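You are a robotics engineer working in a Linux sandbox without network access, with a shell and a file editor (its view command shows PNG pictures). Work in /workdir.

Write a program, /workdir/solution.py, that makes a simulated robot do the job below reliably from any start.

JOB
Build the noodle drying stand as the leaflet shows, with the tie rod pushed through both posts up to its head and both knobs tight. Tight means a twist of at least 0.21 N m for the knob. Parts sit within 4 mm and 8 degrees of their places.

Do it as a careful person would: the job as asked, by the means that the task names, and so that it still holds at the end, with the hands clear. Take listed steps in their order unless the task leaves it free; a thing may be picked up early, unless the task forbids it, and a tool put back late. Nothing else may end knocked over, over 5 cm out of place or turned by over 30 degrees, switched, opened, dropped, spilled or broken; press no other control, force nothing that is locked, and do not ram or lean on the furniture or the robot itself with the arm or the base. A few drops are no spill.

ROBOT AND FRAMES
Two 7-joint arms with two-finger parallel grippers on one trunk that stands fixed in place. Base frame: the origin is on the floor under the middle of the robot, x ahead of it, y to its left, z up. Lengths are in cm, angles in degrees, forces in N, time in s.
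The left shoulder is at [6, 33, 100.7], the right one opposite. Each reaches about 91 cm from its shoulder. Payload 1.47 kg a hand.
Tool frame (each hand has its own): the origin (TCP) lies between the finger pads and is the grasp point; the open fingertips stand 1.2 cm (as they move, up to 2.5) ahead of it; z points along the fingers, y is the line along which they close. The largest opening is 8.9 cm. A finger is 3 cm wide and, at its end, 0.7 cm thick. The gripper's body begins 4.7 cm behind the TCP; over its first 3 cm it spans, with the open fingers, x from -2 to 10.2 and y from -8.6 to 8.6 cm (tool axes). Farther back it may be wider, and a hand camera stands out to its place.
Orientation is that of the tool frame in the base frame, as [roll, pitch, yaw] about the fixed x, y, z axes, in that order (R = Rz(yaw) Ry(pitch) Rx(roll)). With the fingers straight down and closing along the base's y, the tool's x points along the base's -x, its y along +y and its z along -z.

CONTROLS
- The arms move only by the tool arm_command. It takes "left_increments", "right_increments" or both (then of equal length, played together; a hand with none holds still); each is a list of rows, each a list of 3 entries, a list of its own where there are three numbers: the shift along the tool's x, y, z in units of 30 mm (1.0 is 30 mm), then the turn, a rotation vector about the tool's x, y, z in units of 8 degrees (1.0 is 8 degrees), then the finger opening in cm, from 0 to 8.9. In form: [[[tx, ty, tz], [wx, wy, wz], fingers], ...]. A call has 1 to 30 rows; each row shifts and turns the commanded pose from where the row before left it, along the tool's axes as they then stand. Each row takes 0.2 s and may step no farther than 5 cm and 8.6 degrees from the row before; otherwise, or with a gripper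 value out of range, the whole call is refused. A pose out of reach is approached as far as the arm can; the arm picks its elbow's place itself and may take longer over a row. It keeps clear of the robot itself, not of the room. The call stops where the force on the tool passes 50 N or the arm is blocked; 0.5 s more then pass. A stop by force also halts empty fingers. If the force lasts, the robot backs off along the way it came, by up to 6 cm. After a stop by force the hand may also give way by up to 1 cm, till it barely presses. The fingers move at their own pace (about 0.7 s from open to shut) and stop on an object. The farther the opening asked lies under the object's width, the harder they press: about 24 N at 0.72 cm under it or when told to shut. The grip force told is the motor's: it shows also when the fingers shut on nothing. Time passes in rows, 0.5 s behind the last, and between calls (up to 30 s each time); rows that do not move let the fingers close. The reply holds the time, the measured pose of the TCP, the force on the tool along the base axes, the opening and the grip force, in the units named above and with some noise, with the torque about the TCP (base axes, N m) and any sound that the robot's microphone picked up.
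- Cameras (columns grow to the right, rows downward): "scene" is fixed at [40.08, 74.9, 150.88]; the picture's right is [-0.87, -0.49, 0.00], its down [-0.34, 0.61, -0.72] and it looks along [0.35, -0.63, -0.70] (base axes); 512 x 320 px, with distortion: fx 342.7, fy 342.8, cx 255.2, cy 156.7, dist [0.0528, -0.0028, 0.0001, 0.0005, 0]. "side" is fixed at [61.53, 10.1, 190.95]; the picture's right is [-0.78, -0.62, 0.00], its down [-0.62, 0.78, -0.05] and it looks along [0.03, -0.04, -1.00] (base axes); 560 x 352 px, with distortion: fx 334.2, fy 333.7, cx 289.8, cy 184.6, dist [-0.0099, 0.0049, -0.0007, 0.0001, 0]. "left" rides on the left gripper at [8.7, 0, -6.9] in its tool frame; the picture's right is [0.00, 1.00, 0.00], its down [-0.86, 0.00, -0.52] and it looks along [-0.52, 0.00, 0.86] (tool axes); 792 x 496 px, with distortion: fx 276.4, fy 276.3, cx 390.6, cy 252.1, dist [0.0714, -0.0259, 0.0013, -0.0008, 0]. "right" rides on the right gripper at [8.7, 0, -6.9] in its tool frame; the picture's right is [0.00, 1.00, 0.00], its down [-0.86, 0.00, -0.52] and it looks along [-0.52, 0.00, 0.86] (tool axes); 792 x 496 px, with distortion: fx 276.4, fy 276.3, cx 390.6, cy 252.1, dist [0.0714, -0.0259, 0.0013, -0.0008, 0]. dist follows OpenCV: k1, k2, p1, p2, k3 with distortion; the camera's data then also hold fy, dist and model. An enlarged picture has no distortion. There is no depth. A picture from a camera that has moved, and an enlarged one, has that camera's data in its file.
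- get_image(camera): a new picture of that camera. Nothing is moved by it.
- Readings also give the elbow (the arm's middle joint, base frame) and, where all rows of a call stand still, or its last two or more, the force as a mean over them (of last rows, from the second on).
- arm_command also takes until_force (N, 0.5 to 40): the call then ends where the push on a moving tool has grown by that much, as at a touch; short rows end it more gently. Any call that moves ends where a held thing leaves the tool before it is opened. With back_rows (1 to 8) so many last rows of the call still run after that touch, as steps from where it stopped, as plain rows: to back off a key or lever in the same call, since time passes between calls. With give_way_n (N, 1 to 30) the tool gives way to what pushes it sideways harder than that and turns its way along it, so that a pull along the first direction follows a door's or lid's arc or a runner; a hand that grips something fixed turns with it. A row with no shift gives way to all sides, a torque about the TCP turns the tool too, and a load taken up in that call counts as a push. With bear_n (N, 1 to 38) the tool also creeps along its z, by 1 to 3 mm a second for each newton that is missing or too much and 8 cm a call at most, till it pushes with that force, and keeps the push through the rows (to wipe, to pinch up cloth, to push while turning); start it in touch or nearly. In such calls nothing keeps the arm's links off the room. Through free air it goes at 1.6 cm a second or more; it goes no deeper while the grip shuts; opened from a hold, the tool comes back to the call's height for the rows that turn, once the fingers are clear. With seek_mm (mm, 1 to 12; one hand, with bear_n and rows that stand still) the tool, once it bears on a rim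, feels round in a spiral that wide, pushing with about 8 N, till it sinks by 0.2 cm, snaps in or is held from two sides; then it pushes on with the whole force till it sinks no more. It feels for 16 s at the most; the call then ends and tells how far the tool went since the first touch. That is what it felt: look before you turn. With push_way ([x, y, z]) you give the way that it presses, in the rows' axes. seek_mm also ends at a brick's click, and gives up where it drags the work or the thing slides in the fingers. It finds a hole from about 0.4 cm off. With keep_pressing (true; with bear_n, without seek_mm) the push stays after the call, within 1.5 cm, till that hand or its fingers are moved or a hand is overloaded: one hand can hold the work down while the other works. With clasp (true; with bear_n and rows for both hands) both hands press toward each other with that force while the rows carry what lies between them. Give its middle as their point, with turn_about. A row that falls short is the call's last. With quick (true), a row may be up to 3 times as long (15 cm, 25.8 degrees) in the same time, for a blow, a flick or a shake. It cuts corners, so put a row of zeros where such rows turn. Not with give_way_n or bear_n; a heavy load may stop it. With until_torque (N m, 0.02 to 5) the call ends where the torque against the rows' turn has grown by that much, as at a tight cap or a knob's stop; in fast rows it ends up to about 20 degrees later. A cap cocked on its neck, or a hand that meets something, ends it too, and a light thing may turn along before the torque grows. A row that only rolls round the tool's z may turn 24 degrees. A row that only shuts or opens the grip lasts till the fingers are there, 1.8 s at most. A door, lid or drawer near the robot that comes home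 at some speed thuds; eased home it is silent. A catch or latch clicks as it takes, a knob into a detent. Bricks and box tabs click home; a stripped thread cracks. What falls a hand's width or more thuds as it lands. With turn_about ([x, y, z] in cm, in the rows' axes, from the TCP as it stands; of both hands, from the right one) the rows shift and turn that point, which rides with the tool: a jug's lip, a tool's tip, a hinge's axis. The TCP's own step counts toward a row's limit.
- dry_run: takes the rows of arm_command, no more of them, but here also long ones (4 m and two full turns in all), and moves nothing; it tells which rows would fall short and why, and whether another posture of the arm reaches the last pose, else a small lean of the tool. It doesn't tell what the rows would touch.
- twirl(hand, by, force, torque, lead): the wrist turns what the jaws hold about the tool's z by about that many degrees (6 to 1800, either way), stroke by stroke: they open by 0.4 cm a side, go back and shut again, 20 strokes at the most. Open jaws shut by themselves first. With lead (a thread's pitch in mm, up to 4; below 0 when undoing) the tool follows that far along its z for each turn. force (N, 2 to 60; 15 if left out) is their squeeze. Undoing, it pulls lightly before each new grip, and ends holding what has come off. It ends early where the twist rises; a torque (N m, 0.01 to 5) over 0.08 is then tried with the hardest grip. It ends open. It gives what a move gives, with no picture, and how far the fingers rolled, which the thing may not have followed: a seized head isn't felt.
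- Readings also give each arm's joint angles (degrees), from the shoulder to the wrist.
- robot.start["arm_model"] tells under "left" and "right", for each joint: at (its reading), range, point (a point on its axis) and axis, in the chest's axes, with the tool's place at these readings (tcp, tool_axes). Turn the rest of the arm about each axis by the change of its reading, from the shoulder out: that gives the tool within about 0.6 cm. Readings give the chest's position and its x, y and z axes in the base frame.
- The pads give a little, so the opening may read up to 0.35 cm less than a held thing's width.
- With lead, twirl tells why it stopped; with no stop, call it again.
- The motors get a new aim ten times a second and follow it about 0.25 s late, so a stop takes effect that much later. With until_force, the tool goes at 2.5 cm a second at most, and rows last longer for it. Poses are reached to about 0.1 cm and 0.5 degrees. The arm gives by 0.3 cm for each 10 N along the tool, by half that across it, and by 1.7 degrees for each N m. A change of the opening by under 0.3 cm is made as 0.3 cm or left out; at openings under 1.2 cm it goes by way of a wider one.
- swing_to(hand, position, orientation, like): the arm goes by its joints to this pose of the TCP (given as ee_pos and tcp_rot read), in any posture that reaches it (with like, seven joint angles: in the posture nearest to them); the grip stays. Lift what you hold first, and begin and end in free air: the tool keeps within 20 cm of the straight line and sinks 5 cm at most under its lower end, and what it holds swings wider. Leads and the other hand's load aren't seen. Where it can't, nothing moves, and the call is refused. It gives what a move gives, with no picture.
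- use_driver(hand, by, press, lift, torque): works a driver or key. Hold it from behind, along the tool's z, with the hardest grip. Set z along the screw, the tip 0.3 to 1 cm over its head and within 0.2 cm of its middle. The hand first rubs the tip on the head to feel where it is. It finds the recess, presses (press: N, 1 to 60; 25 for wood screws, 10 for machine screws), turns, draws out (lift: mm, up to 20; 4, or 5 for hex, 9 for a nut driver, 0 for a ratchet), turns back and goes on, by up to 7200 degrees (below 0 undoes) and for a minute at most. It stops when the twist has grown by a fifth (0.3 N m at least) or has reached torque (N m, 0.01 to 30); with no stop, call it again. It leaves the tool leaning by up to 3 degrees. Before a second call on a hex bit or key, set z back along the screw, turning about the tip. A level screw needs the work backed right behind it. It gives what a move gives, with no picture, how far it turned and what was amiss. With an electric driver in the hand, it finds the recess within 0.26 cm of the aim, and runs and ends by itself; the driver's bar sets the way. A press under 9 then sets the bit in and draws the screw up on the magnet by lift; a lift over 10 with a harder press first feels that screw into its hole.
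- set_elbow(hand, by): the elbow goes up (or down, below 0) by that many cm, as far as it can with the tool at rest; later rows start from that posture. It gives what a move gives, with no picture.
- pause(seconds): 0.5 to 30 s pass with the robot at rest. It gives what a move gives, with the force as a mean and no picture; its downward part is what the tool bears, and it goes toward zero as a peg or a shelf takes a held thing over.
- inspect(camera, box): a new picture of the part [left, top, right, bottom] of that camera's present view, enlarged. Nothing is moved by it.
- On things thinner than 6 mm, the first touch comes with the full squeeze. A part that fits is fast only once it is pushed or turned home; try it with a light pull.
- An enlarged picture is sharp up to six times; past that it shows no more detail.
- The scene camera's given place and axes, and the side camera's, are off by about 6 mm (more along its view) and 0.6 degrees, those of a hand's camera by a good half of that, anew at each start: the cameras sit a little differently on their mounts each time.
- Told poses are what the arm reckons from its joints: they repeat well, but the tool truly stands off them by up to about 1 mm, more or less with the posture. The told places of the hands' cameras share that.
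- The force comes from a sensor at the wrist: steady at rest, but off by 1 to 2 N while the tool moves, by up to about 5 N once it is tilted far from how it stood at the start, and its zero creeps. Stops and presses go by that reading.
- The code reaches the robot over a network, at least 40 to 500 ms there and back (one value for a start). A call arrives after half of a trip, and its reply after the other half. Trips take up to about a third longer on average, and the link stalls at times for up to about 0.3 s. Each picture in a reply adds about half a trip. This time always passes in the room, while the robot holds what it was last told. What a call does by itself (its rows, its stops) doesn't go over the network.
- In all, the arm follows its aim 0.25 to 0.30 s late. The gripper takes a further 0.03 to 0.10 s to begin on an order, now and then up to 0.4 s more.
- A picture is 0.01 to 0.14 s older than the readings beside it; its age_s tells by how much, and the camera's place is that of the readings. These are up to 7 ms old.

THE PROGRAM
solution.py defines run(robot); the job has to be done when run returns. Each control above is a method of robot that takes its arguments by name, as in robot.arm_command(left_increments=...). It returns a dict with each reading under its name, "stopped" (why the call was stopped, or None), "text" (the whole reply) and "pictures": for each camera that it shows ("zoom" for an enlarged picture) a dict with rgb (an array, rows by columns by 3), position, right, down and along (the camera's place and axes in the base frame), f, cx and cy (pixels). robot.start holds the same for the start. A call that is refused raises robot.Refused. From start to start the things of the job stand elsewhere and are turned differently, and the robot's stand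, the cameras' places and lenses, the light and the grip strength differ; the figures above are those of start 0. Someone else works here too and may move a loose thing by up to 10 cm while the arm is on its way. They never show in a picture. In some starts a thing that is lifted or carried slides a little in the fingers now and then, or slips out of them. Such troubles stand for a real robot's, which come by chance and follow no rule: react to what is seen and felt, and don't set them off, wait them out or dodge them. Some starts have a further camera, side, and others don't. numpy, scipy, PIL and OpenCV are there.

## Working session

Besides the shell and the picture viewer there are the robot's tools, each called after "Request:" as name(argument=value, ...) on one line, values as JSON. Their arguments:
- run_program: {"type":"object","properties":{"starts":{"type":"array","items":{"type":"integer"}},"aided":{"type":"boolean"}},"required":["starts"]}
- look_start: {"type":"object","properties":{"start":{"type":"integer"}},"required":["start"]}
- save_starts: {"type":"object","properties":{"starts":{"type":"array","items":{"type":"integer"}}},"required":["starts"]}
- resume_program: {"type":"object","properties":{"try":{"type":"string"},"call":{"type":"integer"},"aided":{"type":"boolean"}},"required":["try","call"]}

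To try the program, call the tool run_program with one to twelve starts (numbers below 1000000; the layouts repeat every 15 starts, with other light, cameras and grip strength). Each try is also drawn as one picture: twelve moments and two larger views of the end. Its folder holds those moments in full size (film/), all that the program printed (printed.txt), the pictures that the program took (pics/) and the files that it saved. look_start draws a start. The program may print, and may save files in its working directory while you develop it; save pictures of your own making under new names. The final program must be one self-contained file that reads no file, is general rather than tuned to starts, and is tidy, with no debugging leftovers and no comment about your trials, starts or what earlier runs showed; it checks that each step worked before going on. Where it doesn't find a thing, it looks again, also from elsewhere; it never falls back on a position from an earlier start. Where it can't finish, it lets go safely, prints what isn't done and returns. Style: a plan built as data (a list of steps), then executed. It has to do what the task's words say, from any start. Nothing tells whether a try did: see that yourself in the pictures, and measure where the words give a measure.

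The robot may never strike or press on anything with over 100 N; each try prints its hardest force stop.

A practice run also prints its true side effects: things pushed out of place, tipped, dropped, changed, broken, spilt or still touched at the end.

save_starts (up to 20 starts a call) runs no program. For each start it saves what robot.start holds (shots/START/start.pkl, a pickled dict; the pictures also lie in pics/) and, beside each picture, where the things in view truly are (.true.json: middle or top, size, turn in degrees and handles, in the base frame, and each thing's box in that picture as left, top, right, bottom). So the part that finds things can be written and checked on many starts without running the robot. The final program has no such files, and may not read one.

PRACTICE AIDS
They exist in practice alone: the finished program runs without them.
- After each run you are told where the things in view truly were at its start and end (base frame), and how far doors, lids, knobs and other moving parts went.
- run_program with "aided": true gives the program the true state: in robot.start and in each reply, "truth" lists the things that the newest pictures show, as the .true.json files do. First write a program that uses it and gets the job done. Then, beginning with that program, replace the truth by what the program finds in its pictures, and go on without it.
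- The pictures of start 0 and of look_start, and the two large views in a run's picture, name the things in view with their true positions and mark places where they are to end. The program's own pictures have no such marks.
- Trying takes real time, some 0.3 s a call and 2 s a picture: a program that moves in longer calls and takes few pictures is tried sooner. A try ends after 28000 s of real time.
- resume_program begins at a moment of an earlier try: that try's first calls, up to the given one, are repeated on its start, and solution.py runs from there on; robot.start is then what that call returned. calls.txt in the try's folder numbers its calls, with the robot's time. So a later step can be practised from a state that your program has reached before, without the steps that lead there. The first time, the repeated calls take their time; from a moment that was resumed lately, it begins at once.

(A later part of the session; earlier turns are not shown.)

```bash
cd /workdir && cat src/55_handling.py
```

```text
# ---------------------------------------------------------------- handling parts

# How far a part that was just let go may be from its seat, along the board's axes.
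SLACK = {"pan": (0.35, 0.35, 0.3), "post": (0.3, 0.3, 0.4), "bar": (1.4, 1.4, 0.3), "rod": (0.7, 0.33, 0.6)}


def pinch(point, yaw, lean, gap, floor):
    """The tool's pose with the lowest corner of its fingertips over the point, at the height floor."""
    R = facing(yaw, lean)
    corner = R @ [-np.clip(lean / 10, -1.5, 1.5), 0, fingertip(gap)]
    drop = fingertip(gap) * np.cos(np.radians(lean)) + 1.5 * abs(np.sin(np.radians(lean)))
    return pose([point[0] - corner[0], point[1] - corner[1], floor + drop], R)


def astride(part, stations, leans, rolls=(0,), depths=(0.72, 0.4)):
    """Grasps of a long part from above, as tool poses with the part's width between the fingers.

    stations are distances from the part's middle. The fingers lean along the part, roll about a round one,
    and reach that deep past its axis.
    """
    kind = KINDS[part.name]
    spine = part.T @ kind.spine
    if part.shape.rod:
        spine = spine @ pose(R=rot(X, heading([spine[2, 2], -spine[2, 1]])))
    else:
        upward = {roll: (spine[:3, :3] @ rot(X, roll))[2, 2] for roll in range(0, 360, 90)}
        rolls = [roll for roll in upward if upward[roll] > max(upward.values()) - 0.4]
    for station, roll, lean, way, depth in itertools.product(stations, rolls, leans, (0, 180), depths):
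        width = kind.breadth(roll)
        yield spine @ pose(station * X, rot(X, roll)) @ pinch([0, 0], way, lean, width, -depth), width


def way_out(T, slant=0):
    """The direction in which open fingers can leave a part: nearest to straight up, or slanting back by that angle."""
    return rot(T[:3, 1], slant) @ unit(Z - T[2, 1] * T[:3, 1] - 0.01 * T[:3, 2])


def turns(axis, step):
    return [pose(R=rot(axis, angle)) for angle in range(0, 360, step)]


class Transfer:
    """How a part is to be handled: by which hand, with the tool at which pose in the part's frame,
    and to which pose on the board."""

    def __init__(self, hand, part, grasp, seat, width, play, slant=0):
        self.hand, self.part, self.grasp, self.seat = hand, part, grasp, seat
        self.width, self.opening, self.slant = width, width + 2 * play, slant


class Job(Workplace):
    """Picks parts up, brings them to their places, lets them go and checks them."""

    def __init__(self, robot):
        super().__init__(robot)
        self.done, self.failed_grasps = set(), []

    # -- taking

    def transfers(self, hands, parts, grasps, seats, prefer, play):
        """The ways of handling one of the parts that are clear both where it lies and at one of the seats.

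        grasps(part) gives tool poses and widths; seats are poses on the board that are all alike; prefer(hand) is
        the tool's best orientation there. The fingers open by play on each side, or by less where room is scarce.
        A knob may lie under a bar, so the fingers may come at it slantwise.
        """
        for play, part, hand in itertools.product((play, 0.2), parts, hands):
            for (T, width), slant in itertools.product(grasps(part), (0, 40, 60) if part.name == "knob" else (0,)):
                if any(np.linalg.norm((T - F)[:3, 3]) < 2 and abs(T[:3, 1] @ F[:3, 1]) > 0.97
                       for F in self.failed_grasps):
                    continue
                alone = dict(gap=width + 2 * play, ignore=[part], other_at=[home(self.other(hand))])
                hover = shifted(T, 4 * way_out(T, slant))
                if not (all(self.free(hand, step, 0.1, **alone) for step in steps_between(hover, T))
                        and self.free(hand, hover, 0.6, **alone)):
                    continue
                grasp = inv(part.T) @ T
                for seat in sorted(seats, key=lambda seat: apart(self.board.T @ seat @ grasp, prefer(hand)))[:6]:
                    there = self.board.T @ seat @ grasp
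                    if hand.arm.reaches(shifted(there, 4 * Z)) and self.free(hand, there, 0.1, **alone):
                        yield Transfer(hand, part, grasp, seat, width, play, slant)

    def plan(self, name, hands, side, grasps, seats, *wishes):
        """The best transfer of a loose part of that name. If there is none, a part is first laid out better."""
        def rank(part):
            """First those that may lie on others or in the way, then the one farthest to that side."""
            distance = np.linalg.norm((self.board.T @ seats[0] - part.T)[:3, 3])
            return (0, distance) if part.askew else (1, -side * part.T[1, 3])

        for attempt in range(2):
            parts = sorted((part for part in self.loose if part.name == name), key=rank)
            if not parts:
                raise Trouble(f"no loose {name} is in sight")
            hands = sorted(hands, key=lambda hand: -hand.sign * parts[0].T[1, 3])
            for transfer in self.transfers(hands, parts, grasps, seats, *wishes):
                return transfer
            if not attempt:
                self.lay_out(name, hands, grasps, seats, *wishes)
        raise Trouble(f"no grasp of the {name} is clear")

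    def lay_out(self, name, hands, grasps, *wishes):
        """Moves a part to a bare place on the table from which the wishes can be met; a bar may be stood on end."""
        kind, views = KINDS[name], self.take_another_look()
        room = CELL * distance_transform_edt(np.pad(colour_map(views, "bare", self.table, 0, [])[0] > 0.5, 1))
        rests = kind.rests(0)[:4] + [pose(BAR_LONG / 2 * Z, rot(Y, way)) for way in (90, -90) if name == "bar"]
        spins = turns(Z, 10 if name in ("knob", "rod", "tie rod") else 360)
        stations = sorted(np.linspace(2.5 - kind.length / 2, kind.length / 2 - 2.5, 11), key=abs)
        spots = sorted(itertools.product((58, 66, 74), range(-56, 57, 4)),
                       key=lambda spot: np.hypot(2 * (spot[0] - 65), spot[1] - 40 * hands[0].sign))

        def seats(part, spot):
            lying, found = part.T, []
            for turn, rest in itertools.product(turns(Z, 90), rests):
                part.T = pose([*spot, self.table]) @ turn @ rest
                cells = ((apply(part.T, part.shape.points)[:, :2] - AREA[0]) / CELL + 1).astype(int)
                bare = room[tuple(cells.clip(0, np.subtract(room.shape, 1)).T)].min() > 2
                if bare and any(self.transfers(hands, [part], grasps, *wishes)):
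                    found += [inv(self.board.T) @ shifted(part.T, 0.2 * Z) @ spin for spin in spins]
            part.T = lying
            return found

        def any_grasps(part):
            if name in ("pan", "knob"):
                return grasps(part)
            return astride(part, stations, (45, 20, 0, 60), (0, 30, -30))

        for part in [part for part in self.loose if part.name == name]:
            for places in itertools.islice(filter(None, (seats(part, spot) for spot in spots)), 20):
                for transfer in self.transfers(self.hands_from(part.T[1, 3]), [part], any_grasps, places,
                                               lambda hand: facing(0, 45), 0.5):
                    return self.set_down(transfer)

    def set_down(self, transfer):
        hand, part, place = transfer.hand, transfer.part, self.board.T @ transfer.seat
        self.pick(transfer)
        self.move(hand, shifted(place, 3 * Z) @ inv(part.T))
        hand.feel(shifted(place, -0.8 * Z) @ inv(part.T), 2)
        self.let_go(transfer, None)
        self.withdraw(hand)

    def post_watcher(self, transfer, point, azimuth, elevation, nearest=22):
        """Sets the free hand where it sees that point on the board and is not in the other's way."""
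        there = self.board.T @ transfer.seat @ transfer.grasp
        busy = [transfer.part.T @ transfer.grasp, there, shifted(there, 7 * Z)]
        self.watch(self.other(transfer.hand), apply(self.board.T, point), azimuth, elevation, busy, nearest)

    def pick(self, transfer):
        """Takes up a loose part, which is measured on the way in: from beside it and from above."""
        hand, part = transfer.hand, transfer.part
        hand.opening = transfer.opening
        goal = part.T @ transfer.grasp
        outward, out = hand.sign * goal[:3, 1] * np.sign(goal[1, 1]), way_out(goal, transfer.slant)
        lookouts = [shifted(goal, up * Z - back * X + aside * outward)
                    for up in (8, 5) for back in (0, 3, 6, 9) for aside in (8, -8)]
        self.travel(hand, next((T for T in lookouts if self.free(hand, T, 1.0)), shifted(goal, 4 * out)))
        views = [self.rig.look(hand)]
        self.measure(part, views, resting_doubt(part), slides(part, 10.5), good=0.93)
        self.move(hand, shifted(part.T @ transfer.grasp, 4 * out))
        views.append(self.rig.look(hand))
        self.measure(part, views, resting_doubt(part))
        if spots_seen(part, views, self.scene) < -0.3:
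            best_fit(part, KINDS[part.name].twins(part.T), resting_doubt(part), views, self.scene)
            raise Trouble(f"the {part.name} lies another way round than it seemed")
        self.close_on(transfer, out)
        hand.go(shifted(hand.T, 4 * rot(goal[:3, 1], transfer.slant) @ Z), step=2)

    def close_on(self, transfer, out):
        """Brings the open fingers round the part, against that direction, and shuts them."""
        hand, part, goal = transfer.hand, transfer.part, transfer.part.T @ transfer.grasp
        hand.go(shifted(goal, 2.5 * out))
        self.failed_grasps.append(goal)
        if hand.feel(goal, 5, 0.5) and (hand.T - goal)[:3, 3] @ out > 0.25:
            raise Trouble(f"the fingers met something on their way to the {part.name}")
        hand.grip(0)
        if abs(hand.gap - transfer.width) > 0.4 or hand.gap < 0.1:
            raise Trouble(f"the fingers did not close on the {part.name}")
        self.failed_grasps.pop()
        self.forget(part)
        missed = untwist(inv(hand.T) @ goal) * [1, 0, 1, 0, 1, 0]       # the pads centre the part and align it
        part.T, part.hand, part.gap = twist(missed) @ inv(transfer.grasp), hand, hand.gap
        hand.load, hand.trail = part, [hand.command]

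    def forget(self, part):
        self.loose = [other for other in self.loose if other is not part]
        self.built = {key: other for key, other in self.built.items() if other is not part}

    # -- measuring

    def look(self, hand, ends=()):
        """Pictures from the working hand and the other; the board and its posts at these ends are measured."""
        views = [self.rig.look(h) for h in (hand, self.other(hand))]
        self.follow_stand(views)
        for end in ends:
            (self.measure_bar if ("bar", end) in self.built else self.measure_post)(end, views)
        return views

    def measure_post(self, end, views):
        """Measures how a post leans in its socket."""
        post = self.built["post", end]
        post.T = self.on_board(0, end * SOCKET_Y, -SOCKET_DEPTH)
        self.measure(post, views, lambda T: doubt([0.04, 0.04, 0.03], [1.5, 1.5, 0.5]),
                     nudges(post.T, turns=(3, 3, 0), step=0.3), 0.7)
        note("post on board", untwist(inv(self.board.T) @ post.T))

    def measure_bar(self, end, views):
        """Measures a bar on its post, and with it the post's lean and the knob's place."""
        bar, upright = self.built["bar", end], self.on_board(0, end * SOCKET_Y, -SOCKET_DEPTH)
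        before, foot = bar.T, upright[:3, 3]
        self.measure(bar, views, lambda T: doubt(0.3, [1, 1, 3]), nudges(upright, turns=(4, 4, 4), step=0.3),
                     good=0.73, least=0.48)
        self.built["post", end].T = about(foot, turn_onto(Z, bar.T[:3, 3] - foot)) @ upright
        if ("knob", end) in self.built:
            self.built["knob", end].T = shifted(self.built["knob", end].T, (bar.T - before)[:3, 3])
        note("bar on board", untwist(inv(self.board.T) @ bar.T))

    def measure_load(self, hand, views, droop=0.7):
        """Measures how the held part sits in the fingers; it may have slid or turned between the pads."""
        pads = pose(1.5 * Z)
        self.measure(hand.load, views, lambda T: doubt([0.5, 0.1, 0.5], [droop, 3, droop], inv(T) @ pads),
                     nudges(pads, (1.2, 0, 1.2), (0, 21, 0)))

    # -- placing

    def aim(self, hand, target, ends=(), **options):
        """Brings the held part to the pose target(), by what the cameras show of it and of the stand."""
        for _ in range(3):
            hand.go(target() @ inv(hand.load.T))
            self.measure_load(hand, self.look(hand, ends), **options)
            goal = target() @ inv(hand.load.T)
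            note("aim error", untwist(inv(target()) @ hand.T @ hand.load.T))
            if hand.miss(goal) < 0.4 and apart(hand.T, goal) < 2:
                break
        hand.go(goal)

    def lower(self, hand, above, hover, force, ends=(), prepare=lambda: None, within=0.3, **options):
        """Feels the held part down into its place; if it lands on a rim, it is lifted and aimed anew.

        above(height) is the part's pose that far over its place. prepare() is called before each try.
        """
        for nudge in 0.12 * np.array([0 * X, 0 * X, X, -X, Y, -Y]):
            prepare()
            self.aim(hand, lambda: shifted(above(hover), nudge), ends, **options)
            hand.feel(shifted(above(-0.5), nudge) @ inv(hand.load.T), force)
            height = (hand.T @ hand.load.T - above(0))[2, 3]
            note("lowered to", height, untwist(inv(above(0)) @ hand.T @ hand.load.T))
            if height < within:
                return
            hand.go(shifted(hand.T, max(hover + 0.3 - height, 0.3) * Z))
        raise Trouble(f"the {hand.load.name} does not go into its place")

    def unload(self, hand):
        """From now on the held part counts as built, if it has a place in the stand, or else as loose."""
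        part = hand.load
        part.T, part.hand, part.askew, hand.load = hand.T @ part.T, None, True, None
        if part.key:
            self.built[part.key] = part
        else:
            self.loose.append(part)

    def let_go(self, transfer, key, away=None):
        """Opens the fingers and draws them off the part: by that shift, or else upward."""
        hand, part = transfer.hand, transfer.part
        part.key, part.seat = key, transfer.seat
        self.unload(hand)
        hand.grip(transfer.opening)
        hand.go(shifted(hand.T, 4 * way_out(hand.T) if away is None else away), step=2)

    def confirm(self, part, views, slack=None):
        """Checks that a part that was let go sits in its place; returns its offset along the board's axes."""
        self.measure(part, views, lambda T: doubt(0.3, 2), slides(part, 1.6), good=0.73)
        found, slack = inv(self.board.T) @ part.T, slack or SLACK[part.name]
        offset = (found - part.seat)[:3, 3]
        if part.name == "rod" and (np.abs(offset) < slack)[::2].all():
            part.T = self.board.T @ shifted(part.seat, offset[1] * Y)      # its notches give its line best
            shift = end_shift(part, views, self.scene, 1.0)
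            part.T, offset[1] = part.T @ pose(shift * Z), offset[1] + shift * part.seat[1, 2]
        note(part.name, "lies", offset, apart(found, part.seat))
        if (np.abs(offset) > slack).any() or apart(found, part.seat) > 6:
            raise Trouble(f"the {part.name} is off its place by {offset.round(2)} cm")
        return offset

    # -- when something goes wrong

    def put_back(self, hand):
        """Takes a held part back along the way it came; failing that, it is lowered straight down."""
        taken = hand.trail[0]
        try:
            hand.go(hand.command, *[T for T in hand.trail[::-1] if np.linalg.norm(T[:3, 3] - taken[:3, 3]) > 2.5])
        except Trouble:
            taken = shifted(hand.T, (taken - hand.T)[2, 3] * Z) if hand.trail else hand.T
        hand.feel(taken, 5)

    def clear_away(self):
        """Sets down what is held, opens the fingers and takes the hands home; one that steadies the work last."""
        for hand in sorted((self.right, self.left), key=lambda hand: 1 if hand.load else 0 if hand.opening else 2):
            if hand.load and hand.trail and not hand.load.key:
                with contextlib.suppress(Trouble):
                    self.put_back(hand)
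            if hand.load:
                self.unload(hand)
            if hand.opening < hand.gap - 0.05:
                hand.grip(hand.gap + 0.8)
            with contextlib.suppress(Trouble):
                self.back_off(hand)
                self.withdraw(hand)
        self.withdraw()

    def take_another_look(self):
        """Measures the stand and the loose parts anew, and checks the rods and any part that was just let go."""
        views = []
        self.withdraw()
        for hand in self.rig.hands:
            views += self.look_over(hand)
            self.withdraw(hand)
        self.follow_stand([views[len(views) // 2 - 1], views[-1]], 10)
        for key, part in list(self.built.items()):
            if part.name == "rod" or key not in self.done and part.name in SLACK:
                try:
                    self.confirm(part, views)
                    self.done.add(key)
                except Trouble:
                    self.unbuild(part)
                    self.loose.append(part)
        note("views", self.board, views, self.scene)
        self.take_stock(views)
        for part in list(self.built.values())[-1:]:
            if part.name not in SLACK and not self.still_there(part, views):
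                for fallen in find(KINDS[part.name], views, self.table, self.scene, 1):
                    self.unbuild(part)
                    self.loose.append(fallen)
        return views

    def unbuild(self, part):
        self.forget(part)
        self.done.discard(part.key)
        part.key = None


def note(*things):
    pass
```

```bash
cd /workdir && cat src/60_steps.py
```

```text
# ---------------------------------------------------------------- pan, posts and bars

def wall_grasps(pan):
    """Grasps of the pan by an end wall, the outer one first."""
    grasps = [pan.T @ turn @ pinch([-1.5, end * (PAN_Y - PAN_WALL)], 0, lean, 0.2, 0.6)
              for lean in (40, 45, 50, 30) for turn in turns(Z, 180) for end in ENDS]
    return [(T, 0.25) for T in sorted(grasps, key=lambda T: (T[1, 3] - pan.T[1, 3]) * pan.T[1, 3] < 0)]


def set_pan(job):
    """The pan is taken by one end wall and set between the cleats."""
    transfer = job.plan("pan", job.rig.hands, 1, wall_grasps, turns(Z, 180), lambda hand: facing(0, 40), 0.6)
    hand, pan = transfer.hand, transfer.part
    job.post_watcher(transfer, [0, -hand.sign * 8, 2], -hand.sign * 150, 70)
    job.pick(transfer)

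    def above(height):
        return job.board.T @ transfer.seat @ pose(height * Z)

    job.move(hand, above(3) @ inv(pan.T))
    job.lower(hand, above, 1.4, 4, droop=2)
    job.let_go(transfer, "pan")
    job.confirm(pan, job.look(hand))
    job.withdraw()


def stand_post(job, end):
    """A post is taken near its middle, turned upright and put into its socket."""
    seats = [pose([0, end * SOCKET_Y, -SOCKET_DEPTH]) @ turn for turn in turns(Z, 180)]
    transfer = job.plan("post", job.rig.hands, 1, lambda post: astride(post, (2.7, 5.2, 0.2, 7), (0, 10, -15, 20)),
                        seats, lambda hand: facing(0, 90), 0.55)
    hand, post = transfer.hand, transfer.part
    job.post_watcher(transfer, [0, end * SOCKET_Y, 3], -hand.sign * (100 if end != hand.sign else 130), 35)
    job.pick(transfer)

    def above(height):
        return job.board.T @ transfer.seat @ pose(height * Z)

    job.move(hand, above(SOCKET_DEPTH + 3) @ inv(post.T))
    job.lower(hand, above, SOCKET_DEPTH + 0.8, 8)
    job.let_go(transfer, ("post", end), -6 * hand.T[:3, 2])
    job.confirm(post, job.look(hand))
    job.withdraw()


def fit_bar(job, end):
    """A notched bar is taken at its middle, lowered over the post's stud, and draws the post upright."""
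    def grasps(bar):
        """From its notched side."""
        return [(T, width) for T, width in astride(bar, (0, -2.5, 2.5), (45, 50, 35, 20))
                if T[:3, 2] @ bar.T[:3, 2] < -0.5]

    seats = [pose([0, end * SOCKET_Y, SHOULDER_Z - SOCKET_DEPTH]) @ turn for turn in turns(Z, 180)]
    transfer = job.plan("bar", job.rig.hands, 1, grasps, seats, lambda hand: facing(0, 45), 0.55)
    hand, bar, post = transfer.hand, transfer.part, job.built["post", end]
    job.post_watcher(transfer, transfer.seat[:3, 3], -hand.sign * 135, 0)
    job.pick(transfer)

    def above(height):
        return pose(apply(post.T, (SHOULDER_Z + height) * Z), (job.board.T @ transfer.seat)[:3, :3])

    def sight_post():
        """From beside it, since the bar hides the post's top."""
        job.move(hand, shifted(above(5), 6 * hand.sign * Y - 4 * X) @ inv(bar.T))
        job.measure_load(hand, job.look(hand, [end]))
        hand.go(above(5) @ inv(bar.T))

    job.lower(hand, above, 3.8, 5, prepare=sight_post)
    hand.go(shifted(hand.T, (job.board.T @ transfer.seat - hand.T @ bar.T)[:3, 3] * [1, 1, 0]))
    job.let_go(transfer, ("bar", end))
    job.confirm(bar, job.look(hand, [end]))
    job.withdraw()


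# ---------------------------------------------------------------- the tie rod

HOLE_HEIGHT = HOLE_Z - SOCKET_DEPTH
FAR_CORNER, NEAR_CORNER = (4.8, 13.5, -75, 50), (-5.8, -11.5, -25, 68)     # x and y on the board, yaw and lean


def hole_in(post, face):
    """The middle of the cross hole on the post's left (1) or right (-1) face."""
    return apply(post.T, [0, face * np.sign(post.T[1, 1]) * POST_HALF, HOLE_Z])


def tie_rod_at(job, like, depth, dip=0.0, slew=0.0):
    """The tie rod's pose, rolled like the given one, with its tip that deep behind the right post's outer face;
    it dips and slews by these angles."""
    start = hole_in(job.built["post", -1], -1)
    way = unit(hole_in(job.built["post", 1], -1) - start)
    level = pose(start + (depth - TIE_LONG) * way, turn_onto(like[:3, 2], way) @ like[:3, :3])
    return about(start + POST_HALF * way, rot(Z, slew) @ rot(np.cross(Z, way), dip)) @ level


def depth_of(job, T):
    return (inv(tie_rod_at(job, T, 0)) @ T)[2, 3]


def hold_board(job, x, y, yaw, lean):
    """The left hand's fingertips press the board down at that spot, so that it cannot slide."""
    hand, spot = job.left, apply(job.board.T, [x, y, 0])
    T = pinch(spot, yaw, lean, 0, spot[2])
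    hand.grip(0)
    job.travel(hand, shifted(T, 1.2 * Z))
    if not hand.feel(shifted(T, -0.5 * Z), 3):
        raise Trouble("the fingers missed the board")
    hand.play(hand.still(3), bear_n=20, keep_pressing=True, push_way=(-hand.T[2, :3]).tolist())


def twist_tie_rod(hand, goal):
    """Slides the held tie rod to that pose while rolling it to and fro, which keeps it from binding in the posts
    as they lean with its drag. Tells whether it got there without being forced."""
    tool, stride = inv(hand.load.T), 0.35
    for _ in range(int(2 * hand.miss(goal @ tool) / stride) + 2):
        start = hand.command @ hand.load.T
        share = stride / max(abs((inv(goal) @ start)[2, 3]), stride)
        hand.play(hand.rows([between(start, goal, share * i / 4) @ pose(R=rot(Z, roll)) @ tool
                             for i, roll in enumerate((8, 0, -8, 0), 1)], 1, 8.5))
        if abs(hand.force @ goal[:3, 2]) > 11:
            return False
        if share == 1:
            return True
    return False


def push_tie_rod(job, depth, dip):
    """Slides the held tie rod straight in; if it binds, it is eased back and twisted on."""
    hand = job.right
    goal = tie_rod_at(job, hand.T @ hand.load.T, depth, dip)
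    if hand.feel(goal @ inv(hand.load.T), 8, 0.3):
        note("bound at", depth_of(job, hand.T @ hand.load.T))
        hand.go(shifted(hand.T, -0.8 * goal[:3, 2]), step=0.5)
        if not twist_tie_rod(hand, goal):
            raise Trouble("the tie rod does not slide in")


def enter_tie_rod(job):
    """The tie rod is pushed half way through the right post, which then holds it."""
    def grasps(tie):
        """Near its point of balance, the fingers leaning toward the tip, and not so deep as to catch its holder."""
        return [(T, width) for T, width in astride(tie, [10.5 - TIE_LONG / 2], (50, 45, 35), (0, 20, -20), (0.85, 0.45))
                if T[:3, 2] @ tie.T[:3, 2] > 0]

    seats = [pose([0, -SOCKET_Y - POST_HALF - 20, HOLE_HEIGHT], rot(X, -90)) @ turn for turn in turns(Z, 10)]
    transfer = job.plan("tie rod", [job.right], 1, grasps, seats, lambda hand: rot(Y, -15) @ facing(90, 50), 0.6)
    hand, tie = transfer.hand, transfer.part
    job.post_watcher(transfer, [0, -SOCKET_Y - 3, HOLE_HEIGHT], 170, 20)
    job.pick(transfer)

    def entered(depth):
        return tie_rod_at(job, job.board.T @ transfer.seat, depth)

    job.move(hand, entered(-3) @ inv(tie.T))
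    job.aim(hand, lambda: entered(-0.8), [-1])
    hold_board(job, *FAR_CORNER)
    for depth, dip in ((1.5, 0), (4, 1.5), (13, 1.5), (15.7, 0.5)):
        push_tie_rod(job, depth, dip)
    hand.go(entered(15.3) @ inv(tie.T), within=0.15)
    job.let_go(transfer, "tie rod", 4 * Z - 2 * Y)


def is_threaded(job):
    """Measures how the tie rod hangs in the right post, and tells whether it passes through the left one too."""
    tie, pivot = job.built["tie rod"], job.on_board(0, -SOCKET_Y, HOLE_HEIGHT)[:3, 3]
    views, depth = job.look(job.right), depth_of(job, tie.T)

    def hanging(T):
        return doubt([0.15, 0.2, 0.1], 3, inv(T) @ pose(pivot))

    hangs = [tie_rod_at(job, tie.T, depth, dip, slew) for dip in (0, -7, 7.5) for slew in (0, -2.5, 2.5, -5, 5)]
    best_fit(tie, hangs, hanging, views, job.scene)
    job.measure(tie, views, hanging, least=0.45)
    hole = apply(inv(tie.T), hole_in(job.built["post", 1], -1))
    note("tie", untwist(inv(tie_rod_at(job, tie.T, 0)) @ tie.T), "hole", hole)
    return np.hypot(*hole[:2]) < 0.8 and hole[2] < TIE_LONG - 0.5


def pass_left_post(job):
    """Leads the held tie rod through the left post. The drag in the right post bends the arm aside,
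    so the tip is measured on its way, and swung about that post onto the hole's axis at each step."""
    hand, tie, span = job.right, job.right.load, 2 * SOCKET_Y
    for nudge in 0.04 * Z + 0.15 * np.array([0 * X, Z, -X, X, 0 * X, -Z]):
        push_tie_rod(job, span - 1.5, 1)
        for share in (0.4, 0.5, 1):
            job.measure_load(hand, job.look(hand, [1]))
            tip, pivot = apply(hand.T @ tie.T, [TIE_LONG * Z, 5 * Z])
            hole, way = hole_in(job.built["post", 1], -1) + nudge, unit(tip - pivot)
            note("tip off", (tip - hole) @ job.board.T[:3, :3])
            hand.command = hand.T
            ahead = shifted(hand.T @ tie.T, share * ((hole - tip) @ way - 0.25) * way)
            aimed = about(pivot, turn_onto(way, hole - pivot)) @ ahead
            twist_tie_rod(hand, aimed)
        twist_tie_rod(hand, aimed @ pose(2.7 * Z))
        note("tip depth", depth_of(job, hand.T @ tie.T) - span)
        if depth_of(job, hand.T @ tie.T) > span + 1.4:
            return
        hand.go(shifted(hand.command, -4 * way), step=0.5)
    raise Trouble("the tie rod does not find the left post's hole")


def thread_tie_rod(job):
    """The tie rod is taken anew between the posts and led through the left post."""
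    hand, tie, span = job.right, job.built["tie rod"], 2 * SOCKET_Y
    if job.left.miss(home(job.left)) < 1:
        hold_board(job, *FAR_CORNER)
    way, point = tie.T[:3, 2], apply(tie.T, (TIE_LONG - max(7.8, depth_of(job, tie.T) - 18)) * Z)
    T = about(point, rot(way, -58)) @ pinch(point, heading(way), 12, 1.2, point[2] - 1.2)
    transfer = Transfer(hand, tie, inv(tie.T) @ T, None, 2 * TIE_RADIUS, 0.8)
    hand.opening = transfer.opening
    back = unit(-T[:3, 2] + way * (way @ T[:3, 2]))
    job.travel(hand, shifted(T, 6 * back))
    if not is_threaded(job):
        job.close_on(transfer, back)
        like, depth = hand.T @ tie.T, depth_of(job, hand.T @ tie.T)
        if depth > span - 1.5:
            twist_tie_rod(hand, like @ pose((span - 1.5 - depth) * Z))
        hand.go(tie_rod_at(job, like, min(depth, span - 1.5), 1) @ inv(tie.T), step=0.5, turn=2)
        pass_left_post(job)
        hand.go(shifted(hand.command, -0.3 * job.board.T[:3, 1]), within=0.15)
        job.let_go(transfer, "tie rod", 6 * back)
        if not is_threaded(job):
            raise Trouble("the tie rod has missed the left post")
    job.left.go(shifted(job.left.T, 3 * Z))


def head_gap(job, views):
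    """Measures how far the tie rod's head stands off the right post."""
    job.measure_post(-1, views)
    tie = job.built["tie rod"]
    tie.T, tie.shape = tie_rod_at(job, tie.T, TIE_LONG), HEAD
    try:
        outward = [pose(-gap * tie.T[:3, 2]) for gap in np.arange(0, 4, 0.3)]
        job.measure(tie, views, lambda T: doubt([0.1, 0.1, 0.5], 0.5), outward, good=0.7)
    finally:
        tie.T, tie.shape = tie_rod_at(job, tie.T, depth_of(job, tie.T)), TIE
    note("head gap", TIE_LONG - depth_of(job, tie.T))
    return TIE_LONG - depth_of(job, tie.T)


def seat_tie_rod(job):
    """If the tie rod's head stands off its post, the right hand presses it home while the left one holds the board."""
    left, right = job.left, job.right

    def pressing(gap):
        """The upper edge of the shut fingertips on the head, when that stands off the upright post by the gap."""
        middle = job.on_board(0, -SOCKET_Y - POST_HALF - HEAD_LONG - gap, HOLE_HEIGHT + 0.2)
        return middle @ pose(R=facing(90, 65)) @ pose([-1.5, 0, -fingertip(0)])

    def measured_gap():
        job.watch(left, job.on_board(0, -SOCKET_Y - POST_HALF, HOLE_HEIGHT)[:3, 3], 180, 25, nearest=18)
        return head_gap(job, job.look(left))

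    right.opening = 0.0
    job.travel(right, pressing(6))
    gap = measured_gap()
    for force, tolerance in ((12, 0.22), (16, 0.27), (22, 0.33)):
        if gap < tolerance:
            break
        job.done.discard("upright")
        hold_board(job, *NEAR_CORNER)
        right.go(pressing(gap + 1.3))
        right.feel(pressing(-3), force, 0.15)
        right.go(pressing(6), step=1)
        left.go(shifted(left.T, 1.5 * Z))
        gap = measured_gap()
    if gap > 0.4:
        raise Trouble("the tie rod is not in up to its head")
    job.withdraw()
```

```bash
cd /workdir && cat src/65_knobs.py src/90_plan.py; cat build.sh dbuild.sh dev/sec.sh
```

```text
# ---------------------------------------------------------------- the knobs

STROKE, PITCH, THREAD_LONG, KNOB_OPENING, TIGHT = 110, 0.1, 0.6, 4.1, 0.21


def knob_grasp(T, yaw, lean=20):
    """The tool's pose round a knob at T. It leans, since upright it would be out of the arm's reach."""
    corner = T[:3, 3] - np.interp(lean, [20, 35, 50, 60], [1.4, 0.5, 0, 0.25]) * rot(Z, yaw) @ X
    return pinch(corner, yaw, lean, 2 * KNOB_RADIUS, T[2, 3] + 0.4)


def stroke_yaw(job, end):
    """The tool's yaw at the beginning of a stroke."""
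    return heading(job.on_board(0, end * SOCKET_Y, 0)[:3, 3] - job.hand_at(end).arm.shoulder) + STROKE / 2


def arc(T, axis, degrees, step=8.0):
    """Poses from T on round the vertical line through the point axis."""
    return [about(axis, rot(Z, turn)) @ T for turn in np.linspace(0, degrees, int(abs(degrees) / step) + 2)[1:]]


def watch_knob(job, end):
    hand, top = job.hand_at(end), job.built["bar", end].T @ pose(BAR_HIGH * Z)
    busy = [hand.T, *arc(hand.T, top[:3, 3], -STROKE / 2, 30),
            *arc(knob_grasp(top, stroke_yaw(job, end)), top[:3, 3], -STROKE, 30)]
    job.watch(job.other(hand), top[:3, 3], -end * 120, 20, busy, 28)


def knob_height(job, end, views):
    """Measures how far the knob stands over its bar."""
    knob, top = job.built["knob", end], job.built["bar", end].T @ pose(BAR_HIGH * Z)
    knob.T = shifted(top, 0.3 * Z)
    job.measure(knob, views, lambda T: doubt([0.06, 0.06, 0.4], 0.1), [pose(rise * Z) for rise in (-0.3, 0.3, 1.0)])
    note("knob on bar", untwist(inv(top) @ knob.T))
    return (knob.T - top)[2, 3]


def grip_knob(hand):
    hand.grip(0)
    if abs(hand.gap - 2 * KNOB_RADIUS) > 0.4:
        raise Trouble("the fingers did not close on the knob")


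def draw_upright(job, end, turn=0.0):
    """The hand that grips a knob draws its post upright and turns it by that angle."""
    hand, knob = job.hand_at(end), job.built["knob", end]
    lean = (job.on_board(0, end * SOCKET_Y, 0) - knob.T)[:3, 3] * [1, 1, 0]
    knob.T = shifted(knob.T, lean)
    hand.go(about(knob.T[:3, 3], rot(Z, turn)) @ shifted(hand.command, lean), step=0.3, turn=1, within=0.12)


def stroke(job, end, turn=STROKE, **options):
    """The fingers shut on the knob, turn it clockwise, open and come back; tells whether it resisted."""
    hand, knob = job.hand_at(end), job.built["knob", end]
    start, axis, lowest = hand.command, knob.T[:3, 3], apply(job.built["bar", end].T, BAR_HIGH * Z)[2]
    grip_knob(hand)
    stopped = hand.play(hand.rows(arc(start, axis, -turn), 1, 8.5), until_torque=0.2, **options)
    knob.T = pose([axis[0], axis[1], max(axis[2] - PITCH * turn / 360, lowest)])
    hand.opening = KNOB_OPENING
    back = arc(hand.command, axis, apart(start, hand.command))[:-1] + [knob_grasp(knob.T, stroke_yaw(job, end))]
    if hand.play(hand.still() + hand.rows(back, 1, 8.5)):
        raise Trouble("the open fingers met something beside the knob")
    return bool(stopped)


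def wring(job, end):
    """Turns the knob on in small steps, until it is well tight; returns the greatest twist that it bore."""
    hand, twists = job.hand_at(end), []
    idle = hand.torque[2]
    grip_knob(hand)
    for goal in arc(hand.command, job.built["knob", end].T[:3, 3], -60, 2.5):
        hand.go(goal, turn=1.3)
        twists.append(hand.torque[2])
        if twists[-1] - idle > 1.7 * TIGHT:
            break
    hand.grip(KNOB_OPENING)
    note("twists", np.array(twists) - idle, hand.torque[2] - idle)
    return max(twists) - max(idle, hand.torque[2])


def start_knob(job, end):
    """A knob is set on the post's stud and given its first turn under a light press."""
    hand, bar = job.hand_at(end), job.built["bar", end]

    def grasps(knob):
        """The plainest first; those from the underside only serve to turn a knob over."""
        ways = sorted(itertools.product((20, 35, 50, 60), range(-180, 180, 20)), key=lambda w: w[0] + abs(w[1]) / 2)
        ahead = knob.T[:3, 3] - hand.arm.shoulder if abs(knob.T[2, 2]) > 0.7 else -Z
        return [(T @ knob_grasp(np.eye(4), heading(ahead @ T[:3, :3]) - end * turn, lean), 2 * KNOB_RADIUS)
                for T in KINDS["knob"].twins(knob.T)[:2] for lean, turn in ways]

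    seats = [pose([0, end * SOCKET_Y, SHOULDER_Z + BAR_HIGH - SOCKET_DEPTH]) @ turn for turn in turns(Z, 5)]
    transfer = job.plan("knob", [hand], end, grasps, seats, lambda hand: facing(stroke_yaw(job, end), 20), 0.55)
    knob = transfer.part
    job.pick(transfer)

    def above(height):
        return pose(apply(bar.T, (BAR_HIGH + THREAD_LONG + height) * Z), (job.board.T @ transfer.seat)[:3, :3])

    job.move(hand, above(3.5) @ inv(knob.T))
    watch_knob(job, end)
    job.look(hand, [end])
    job.lower(hand, above, 1.6, 3, [end])
    knob.key = "knob", end
    job.unload(hand)
    for turn in (STROKE / 2, STROKE, STROKE):
        stroke(job, end, turn, bear_n=3, push_way=(-hand.T[2, :3]).tolist())
    hand.go(shifted(hand.T, 3.5 * Z), step=2)


def tighten_knob(job, end):
    """With its post drawn upright, the knob is run down in quick strokes and tightened in a slow one."""
    hand, knob = job.hand_at(end), job.built["knob", end]
    hand.opening = KNOB_OPENING
    job.travel(hand, shifted(knob_grasp(knob.T, stroke_yaw(job, end)), 3.5 * Z))
    watch_knob(job, end)
    knob_height(job, end, job.look(hand, [end]))
    hand.go(knob_grasp(knob.T, stroke_yaw(job, end)), step=1)
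    grip_knob(hand)
    draw_upright(job, end)
    if not any(stroke(job, end) for _ in range(24)):
        raise Trouble("the knob turns without getting tight")
    if wring(job, end) < 1.2 * TIGHT:
        raise Trouble("the knob cannot be made tight")
    hand.go(shifted(hand.T, 3.5 * Z), step=2)
    if knob_height(job, end, job.look(hand, [end])) > 0.25:
        raise Trouble("the knob is stuck above its bar")
    job.withdraw()


def bar_error(job, end):
    return untwist(inv(job.on_board(0, end * SOCKET_Y, 0)) @ job.built["bar", end].T)


def true_up(job):
    """The tie rod's friction can hold the posts leaning; both hands set them upright and the bars square."""
    def grasp(end):
        return knob_grasp(job.built["knob", end].T, stroke_yaw(job, end) - STROKE / 2)

    for end in ENDS:
        job.hand_at(end).opening = KNOB_OPENING
        job.travel(job.hand_at(end), shifted(grasp(end), 3.5 * Z))
    for tolerance in (0.1, 0.15, 0.2, 0.3):
        job.look(job.left, ENDS)
        errors = [bar_error(job, end) for end in ENDS]
        if all(np.hypot(*error[:2]) < tolerance and abs(error[5]) < 10 * tolerance for error in errors):
            return job.withdraw()
        for end in ENDS:
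            job.hand_at(end).go(grasp(end), step=1)
            grip_knob(job.hand_at(end))
        for end, error in zip(ENDS, errors):
            draw_upright(job, end, np.clip(-error[5], -3, 3))
        for hand in job.rig.hands:
            hand.grip(KNOB_OPENING)
        for hand in job.rig.hands:
            hand.go(shifted(hand.T, 3.5 * Z), step=2)
    raise Trouble("the posts do not stay upright")


# ---------------------------------------------------------------- the drying rods

def lay_rod(job, notch):
    """A drying rod is laid into the notches that far ahead of the posts, and slid along till it is centred."""
    height = SHOULDER_Z - SOCKET_DEPTH + NOTCH_FLOOR + ROD_RADIUS
    seats = [pose([notch, 0, height], rot(X, way)) @ turn for way in (90, -90) for turn in turns(Z, 5)]
    transfer = job.plan("rod", job.rig.hands, -1,
                        lambda rod: astride(rod, (0, -2, 2), (50, 45, 35, 20), (0, 20, -20)), seats,
                        lambda hand: rot(Y, -np.clip(8 + 2.5 * notch, 0, 30)) @ facing(-90 * hand.sign, 50), 0.35)
    hand, rod = transfer.hand, transfer.part
    job.post_watcher(transfer, [0, -hand.sign * 9, height], 180, 52, 28)
    job.pick(transfer)

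    def above(lift):
        """The rod's pose over the notches as they truly stand, in the middle of the board."""
        seat, bars = job.board.T @ transfer.seat, [job.built["bar", end].T for end in ENDS]
        a, b = (apply(T, [notch * np.sign(T[0, 0]), 0, NOTCH_FLOOR + ROD_RADIUS + lift]) for T in bars)
        way = unit(b - a) * np.sign((b - a) @ seat[:3, 2])
        return pose(a + way * (way @ (seat[:3, 3] - a)), turn_onto(seat[:3, 2], way) @ seat[:3, :3])

    job.look(job.other(hand), ENDS)
    job.move(hand, above(4) @ inv(rod.T))
    job.lower(hand, above, 1.8, 2, [-hand.sign], within=0.6)
    out = -unit(hand.T[:3, 2] * [1, 0, 1])
    for _ in range(4):
        tool = hand.T
        job.let_go(transfer, ("rod", notch), 5 * out)
        offset = job.confirm(rod, job.look(hand), (0.7, 1.5, 0.6))[1]
        if abs(offset) < 0.15:
            return
        transfer.grasp = inv(rod.T) @ tool
        job.close_on(transfer, out)
        hand.go(shifted(hand.T, -offset * job.board.T[:3, 1]), within=0.1)
    raise Trouble("the rod does not stay in the middle")


def inspect_stand(job):
    """A last look from above: every rod has to lie in its notches, and both posts have to stand upright."""
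    steps, views = set(job.done), job.take_another_look()
    for end in ENDS:
        job.measure_bar(end, views)
        if np.hypot(*bar_error(job, end)[:2]) > 0.35:
            job.done.discard("upright")
    if steps - job.done:
        raise Trouble("something has moved since it was placed")


# ---------------------------------------------------------------- the plan

ATTEMPTS = 6

# Each step: what it is for, the key under which it counts as done, and the function with its arguments.
PLAN = [("look over the table", "survey", Job.survey),
        ("flour pan", "pan", set_pan),
        ("left post", ("post", 1), stand_post, 1),
        ("right post", ("post", -1), stand_post, -1),
        ("tie rod through the right post", "tie rod", enter_tie_rod),
        ("tie rod through the left post", "threaded", thread_tie_rod),
        ("tie rod up to its head", "tied", seat_tie_rod),
        ("left bar", ("bar", 1), fit_bar, 1),
        ("right bar", ("bar", -1), fit_bar, -1),
        ("left knob on its stud", ("knob", 1), start_knob, 1),
        ("left knob tight", ("tight", 1), tighten_knob, 1),
        ("right knob on its stud", ("knob", -1), start_knob, -1),
        ("right knob tight", ("tight", -1), tighten_knob, -1),
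        ("posts upright", "upright", true_up),
        ("tie rod still up to its head", "still tied", seat_tie_rod),
        # In this order the rods keep the stand in balance, and the fingers have room beside each.
        *[(f"drying rod at {notch:+} cm", ("rod", notch), lay_rod, notch)
          for notch in (-3.6, 9.6, -6.6, 6.6, -9.6, 3.6)],
        ("last look, hands clear", "clear", inspect_stand)]


def run(robot):
    carry_out(Job(robot))


def carry_out(job):
    failures, troubled = collections.Counter(), False
    while pending := [step for step in PLAN if step[1] not in job.done]:
        name, key, action, *arguments = pending[0]
        try:
            if troubled:
                job.clear_away()
                if "survey" in job.done:
                    job.take_another_look()
                troubled = False
                continue
            note("step", job, name)
            action(job, *arguments)
            job.done.add(key)
        except Trouble as trouble:
            print(f"{name}: {trouble}")
            note("trouble", trouble)
            failures[key] += 1
            job.setbacks += 1
            troubled = True
            if failures[key] == ATTEMPTS:
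                with contextlib.suppress(Trouble):
                    job.clear_away()
                print("Not done:", ", ".join(step[0] for step in pending))
                return
    print("The stand is built.")
#!/bin/bash
# usage: build.sh [extra dev files]  -> solution.py
cd /workdir; cat src/*.py "$@" > solution.py; python3 -m py_compile solution.py
#!/bin/bash
# usage: dbuild.sh [state file to resume or -] [stop step] [snaps 0/1] [extra file]
cd /workdir; R=None; [ -n "$1" ] && [ "$1" != "-" ] && R="'/workdir/$1'"
echo "RESUME=$R; STOP=${2:-99}; SNAPS=${3:-1}" > /tmp/cfg.py
./build.sh /tmp/cfg.py dev/hooks.py dev/devrun.py $4
#!/bin/bash
# sec.sh RUN fromcall tocall [width]: log between two calls, without the stock lines
sed -e 's/ q \[[^]]*\]//' -e "s/'push_way[^]]*\]//" -e 's/  */ /g' /workdir/runs/$1/log.txt | awk -v a=$2 -v b=$3 '/^ #/{n=substr($1,2)+0} n>=a && n<=b' | grep -v '^\* stock\|^\* loose\| swing ' | sed -e 's/arm_c //' -e 's/the force on the tool changed by as much.*/F/' -e 's/measure //' -e 's/\[ /[/g' -e 's/ \]/]/g' | cut -c1-${4:-190}
```

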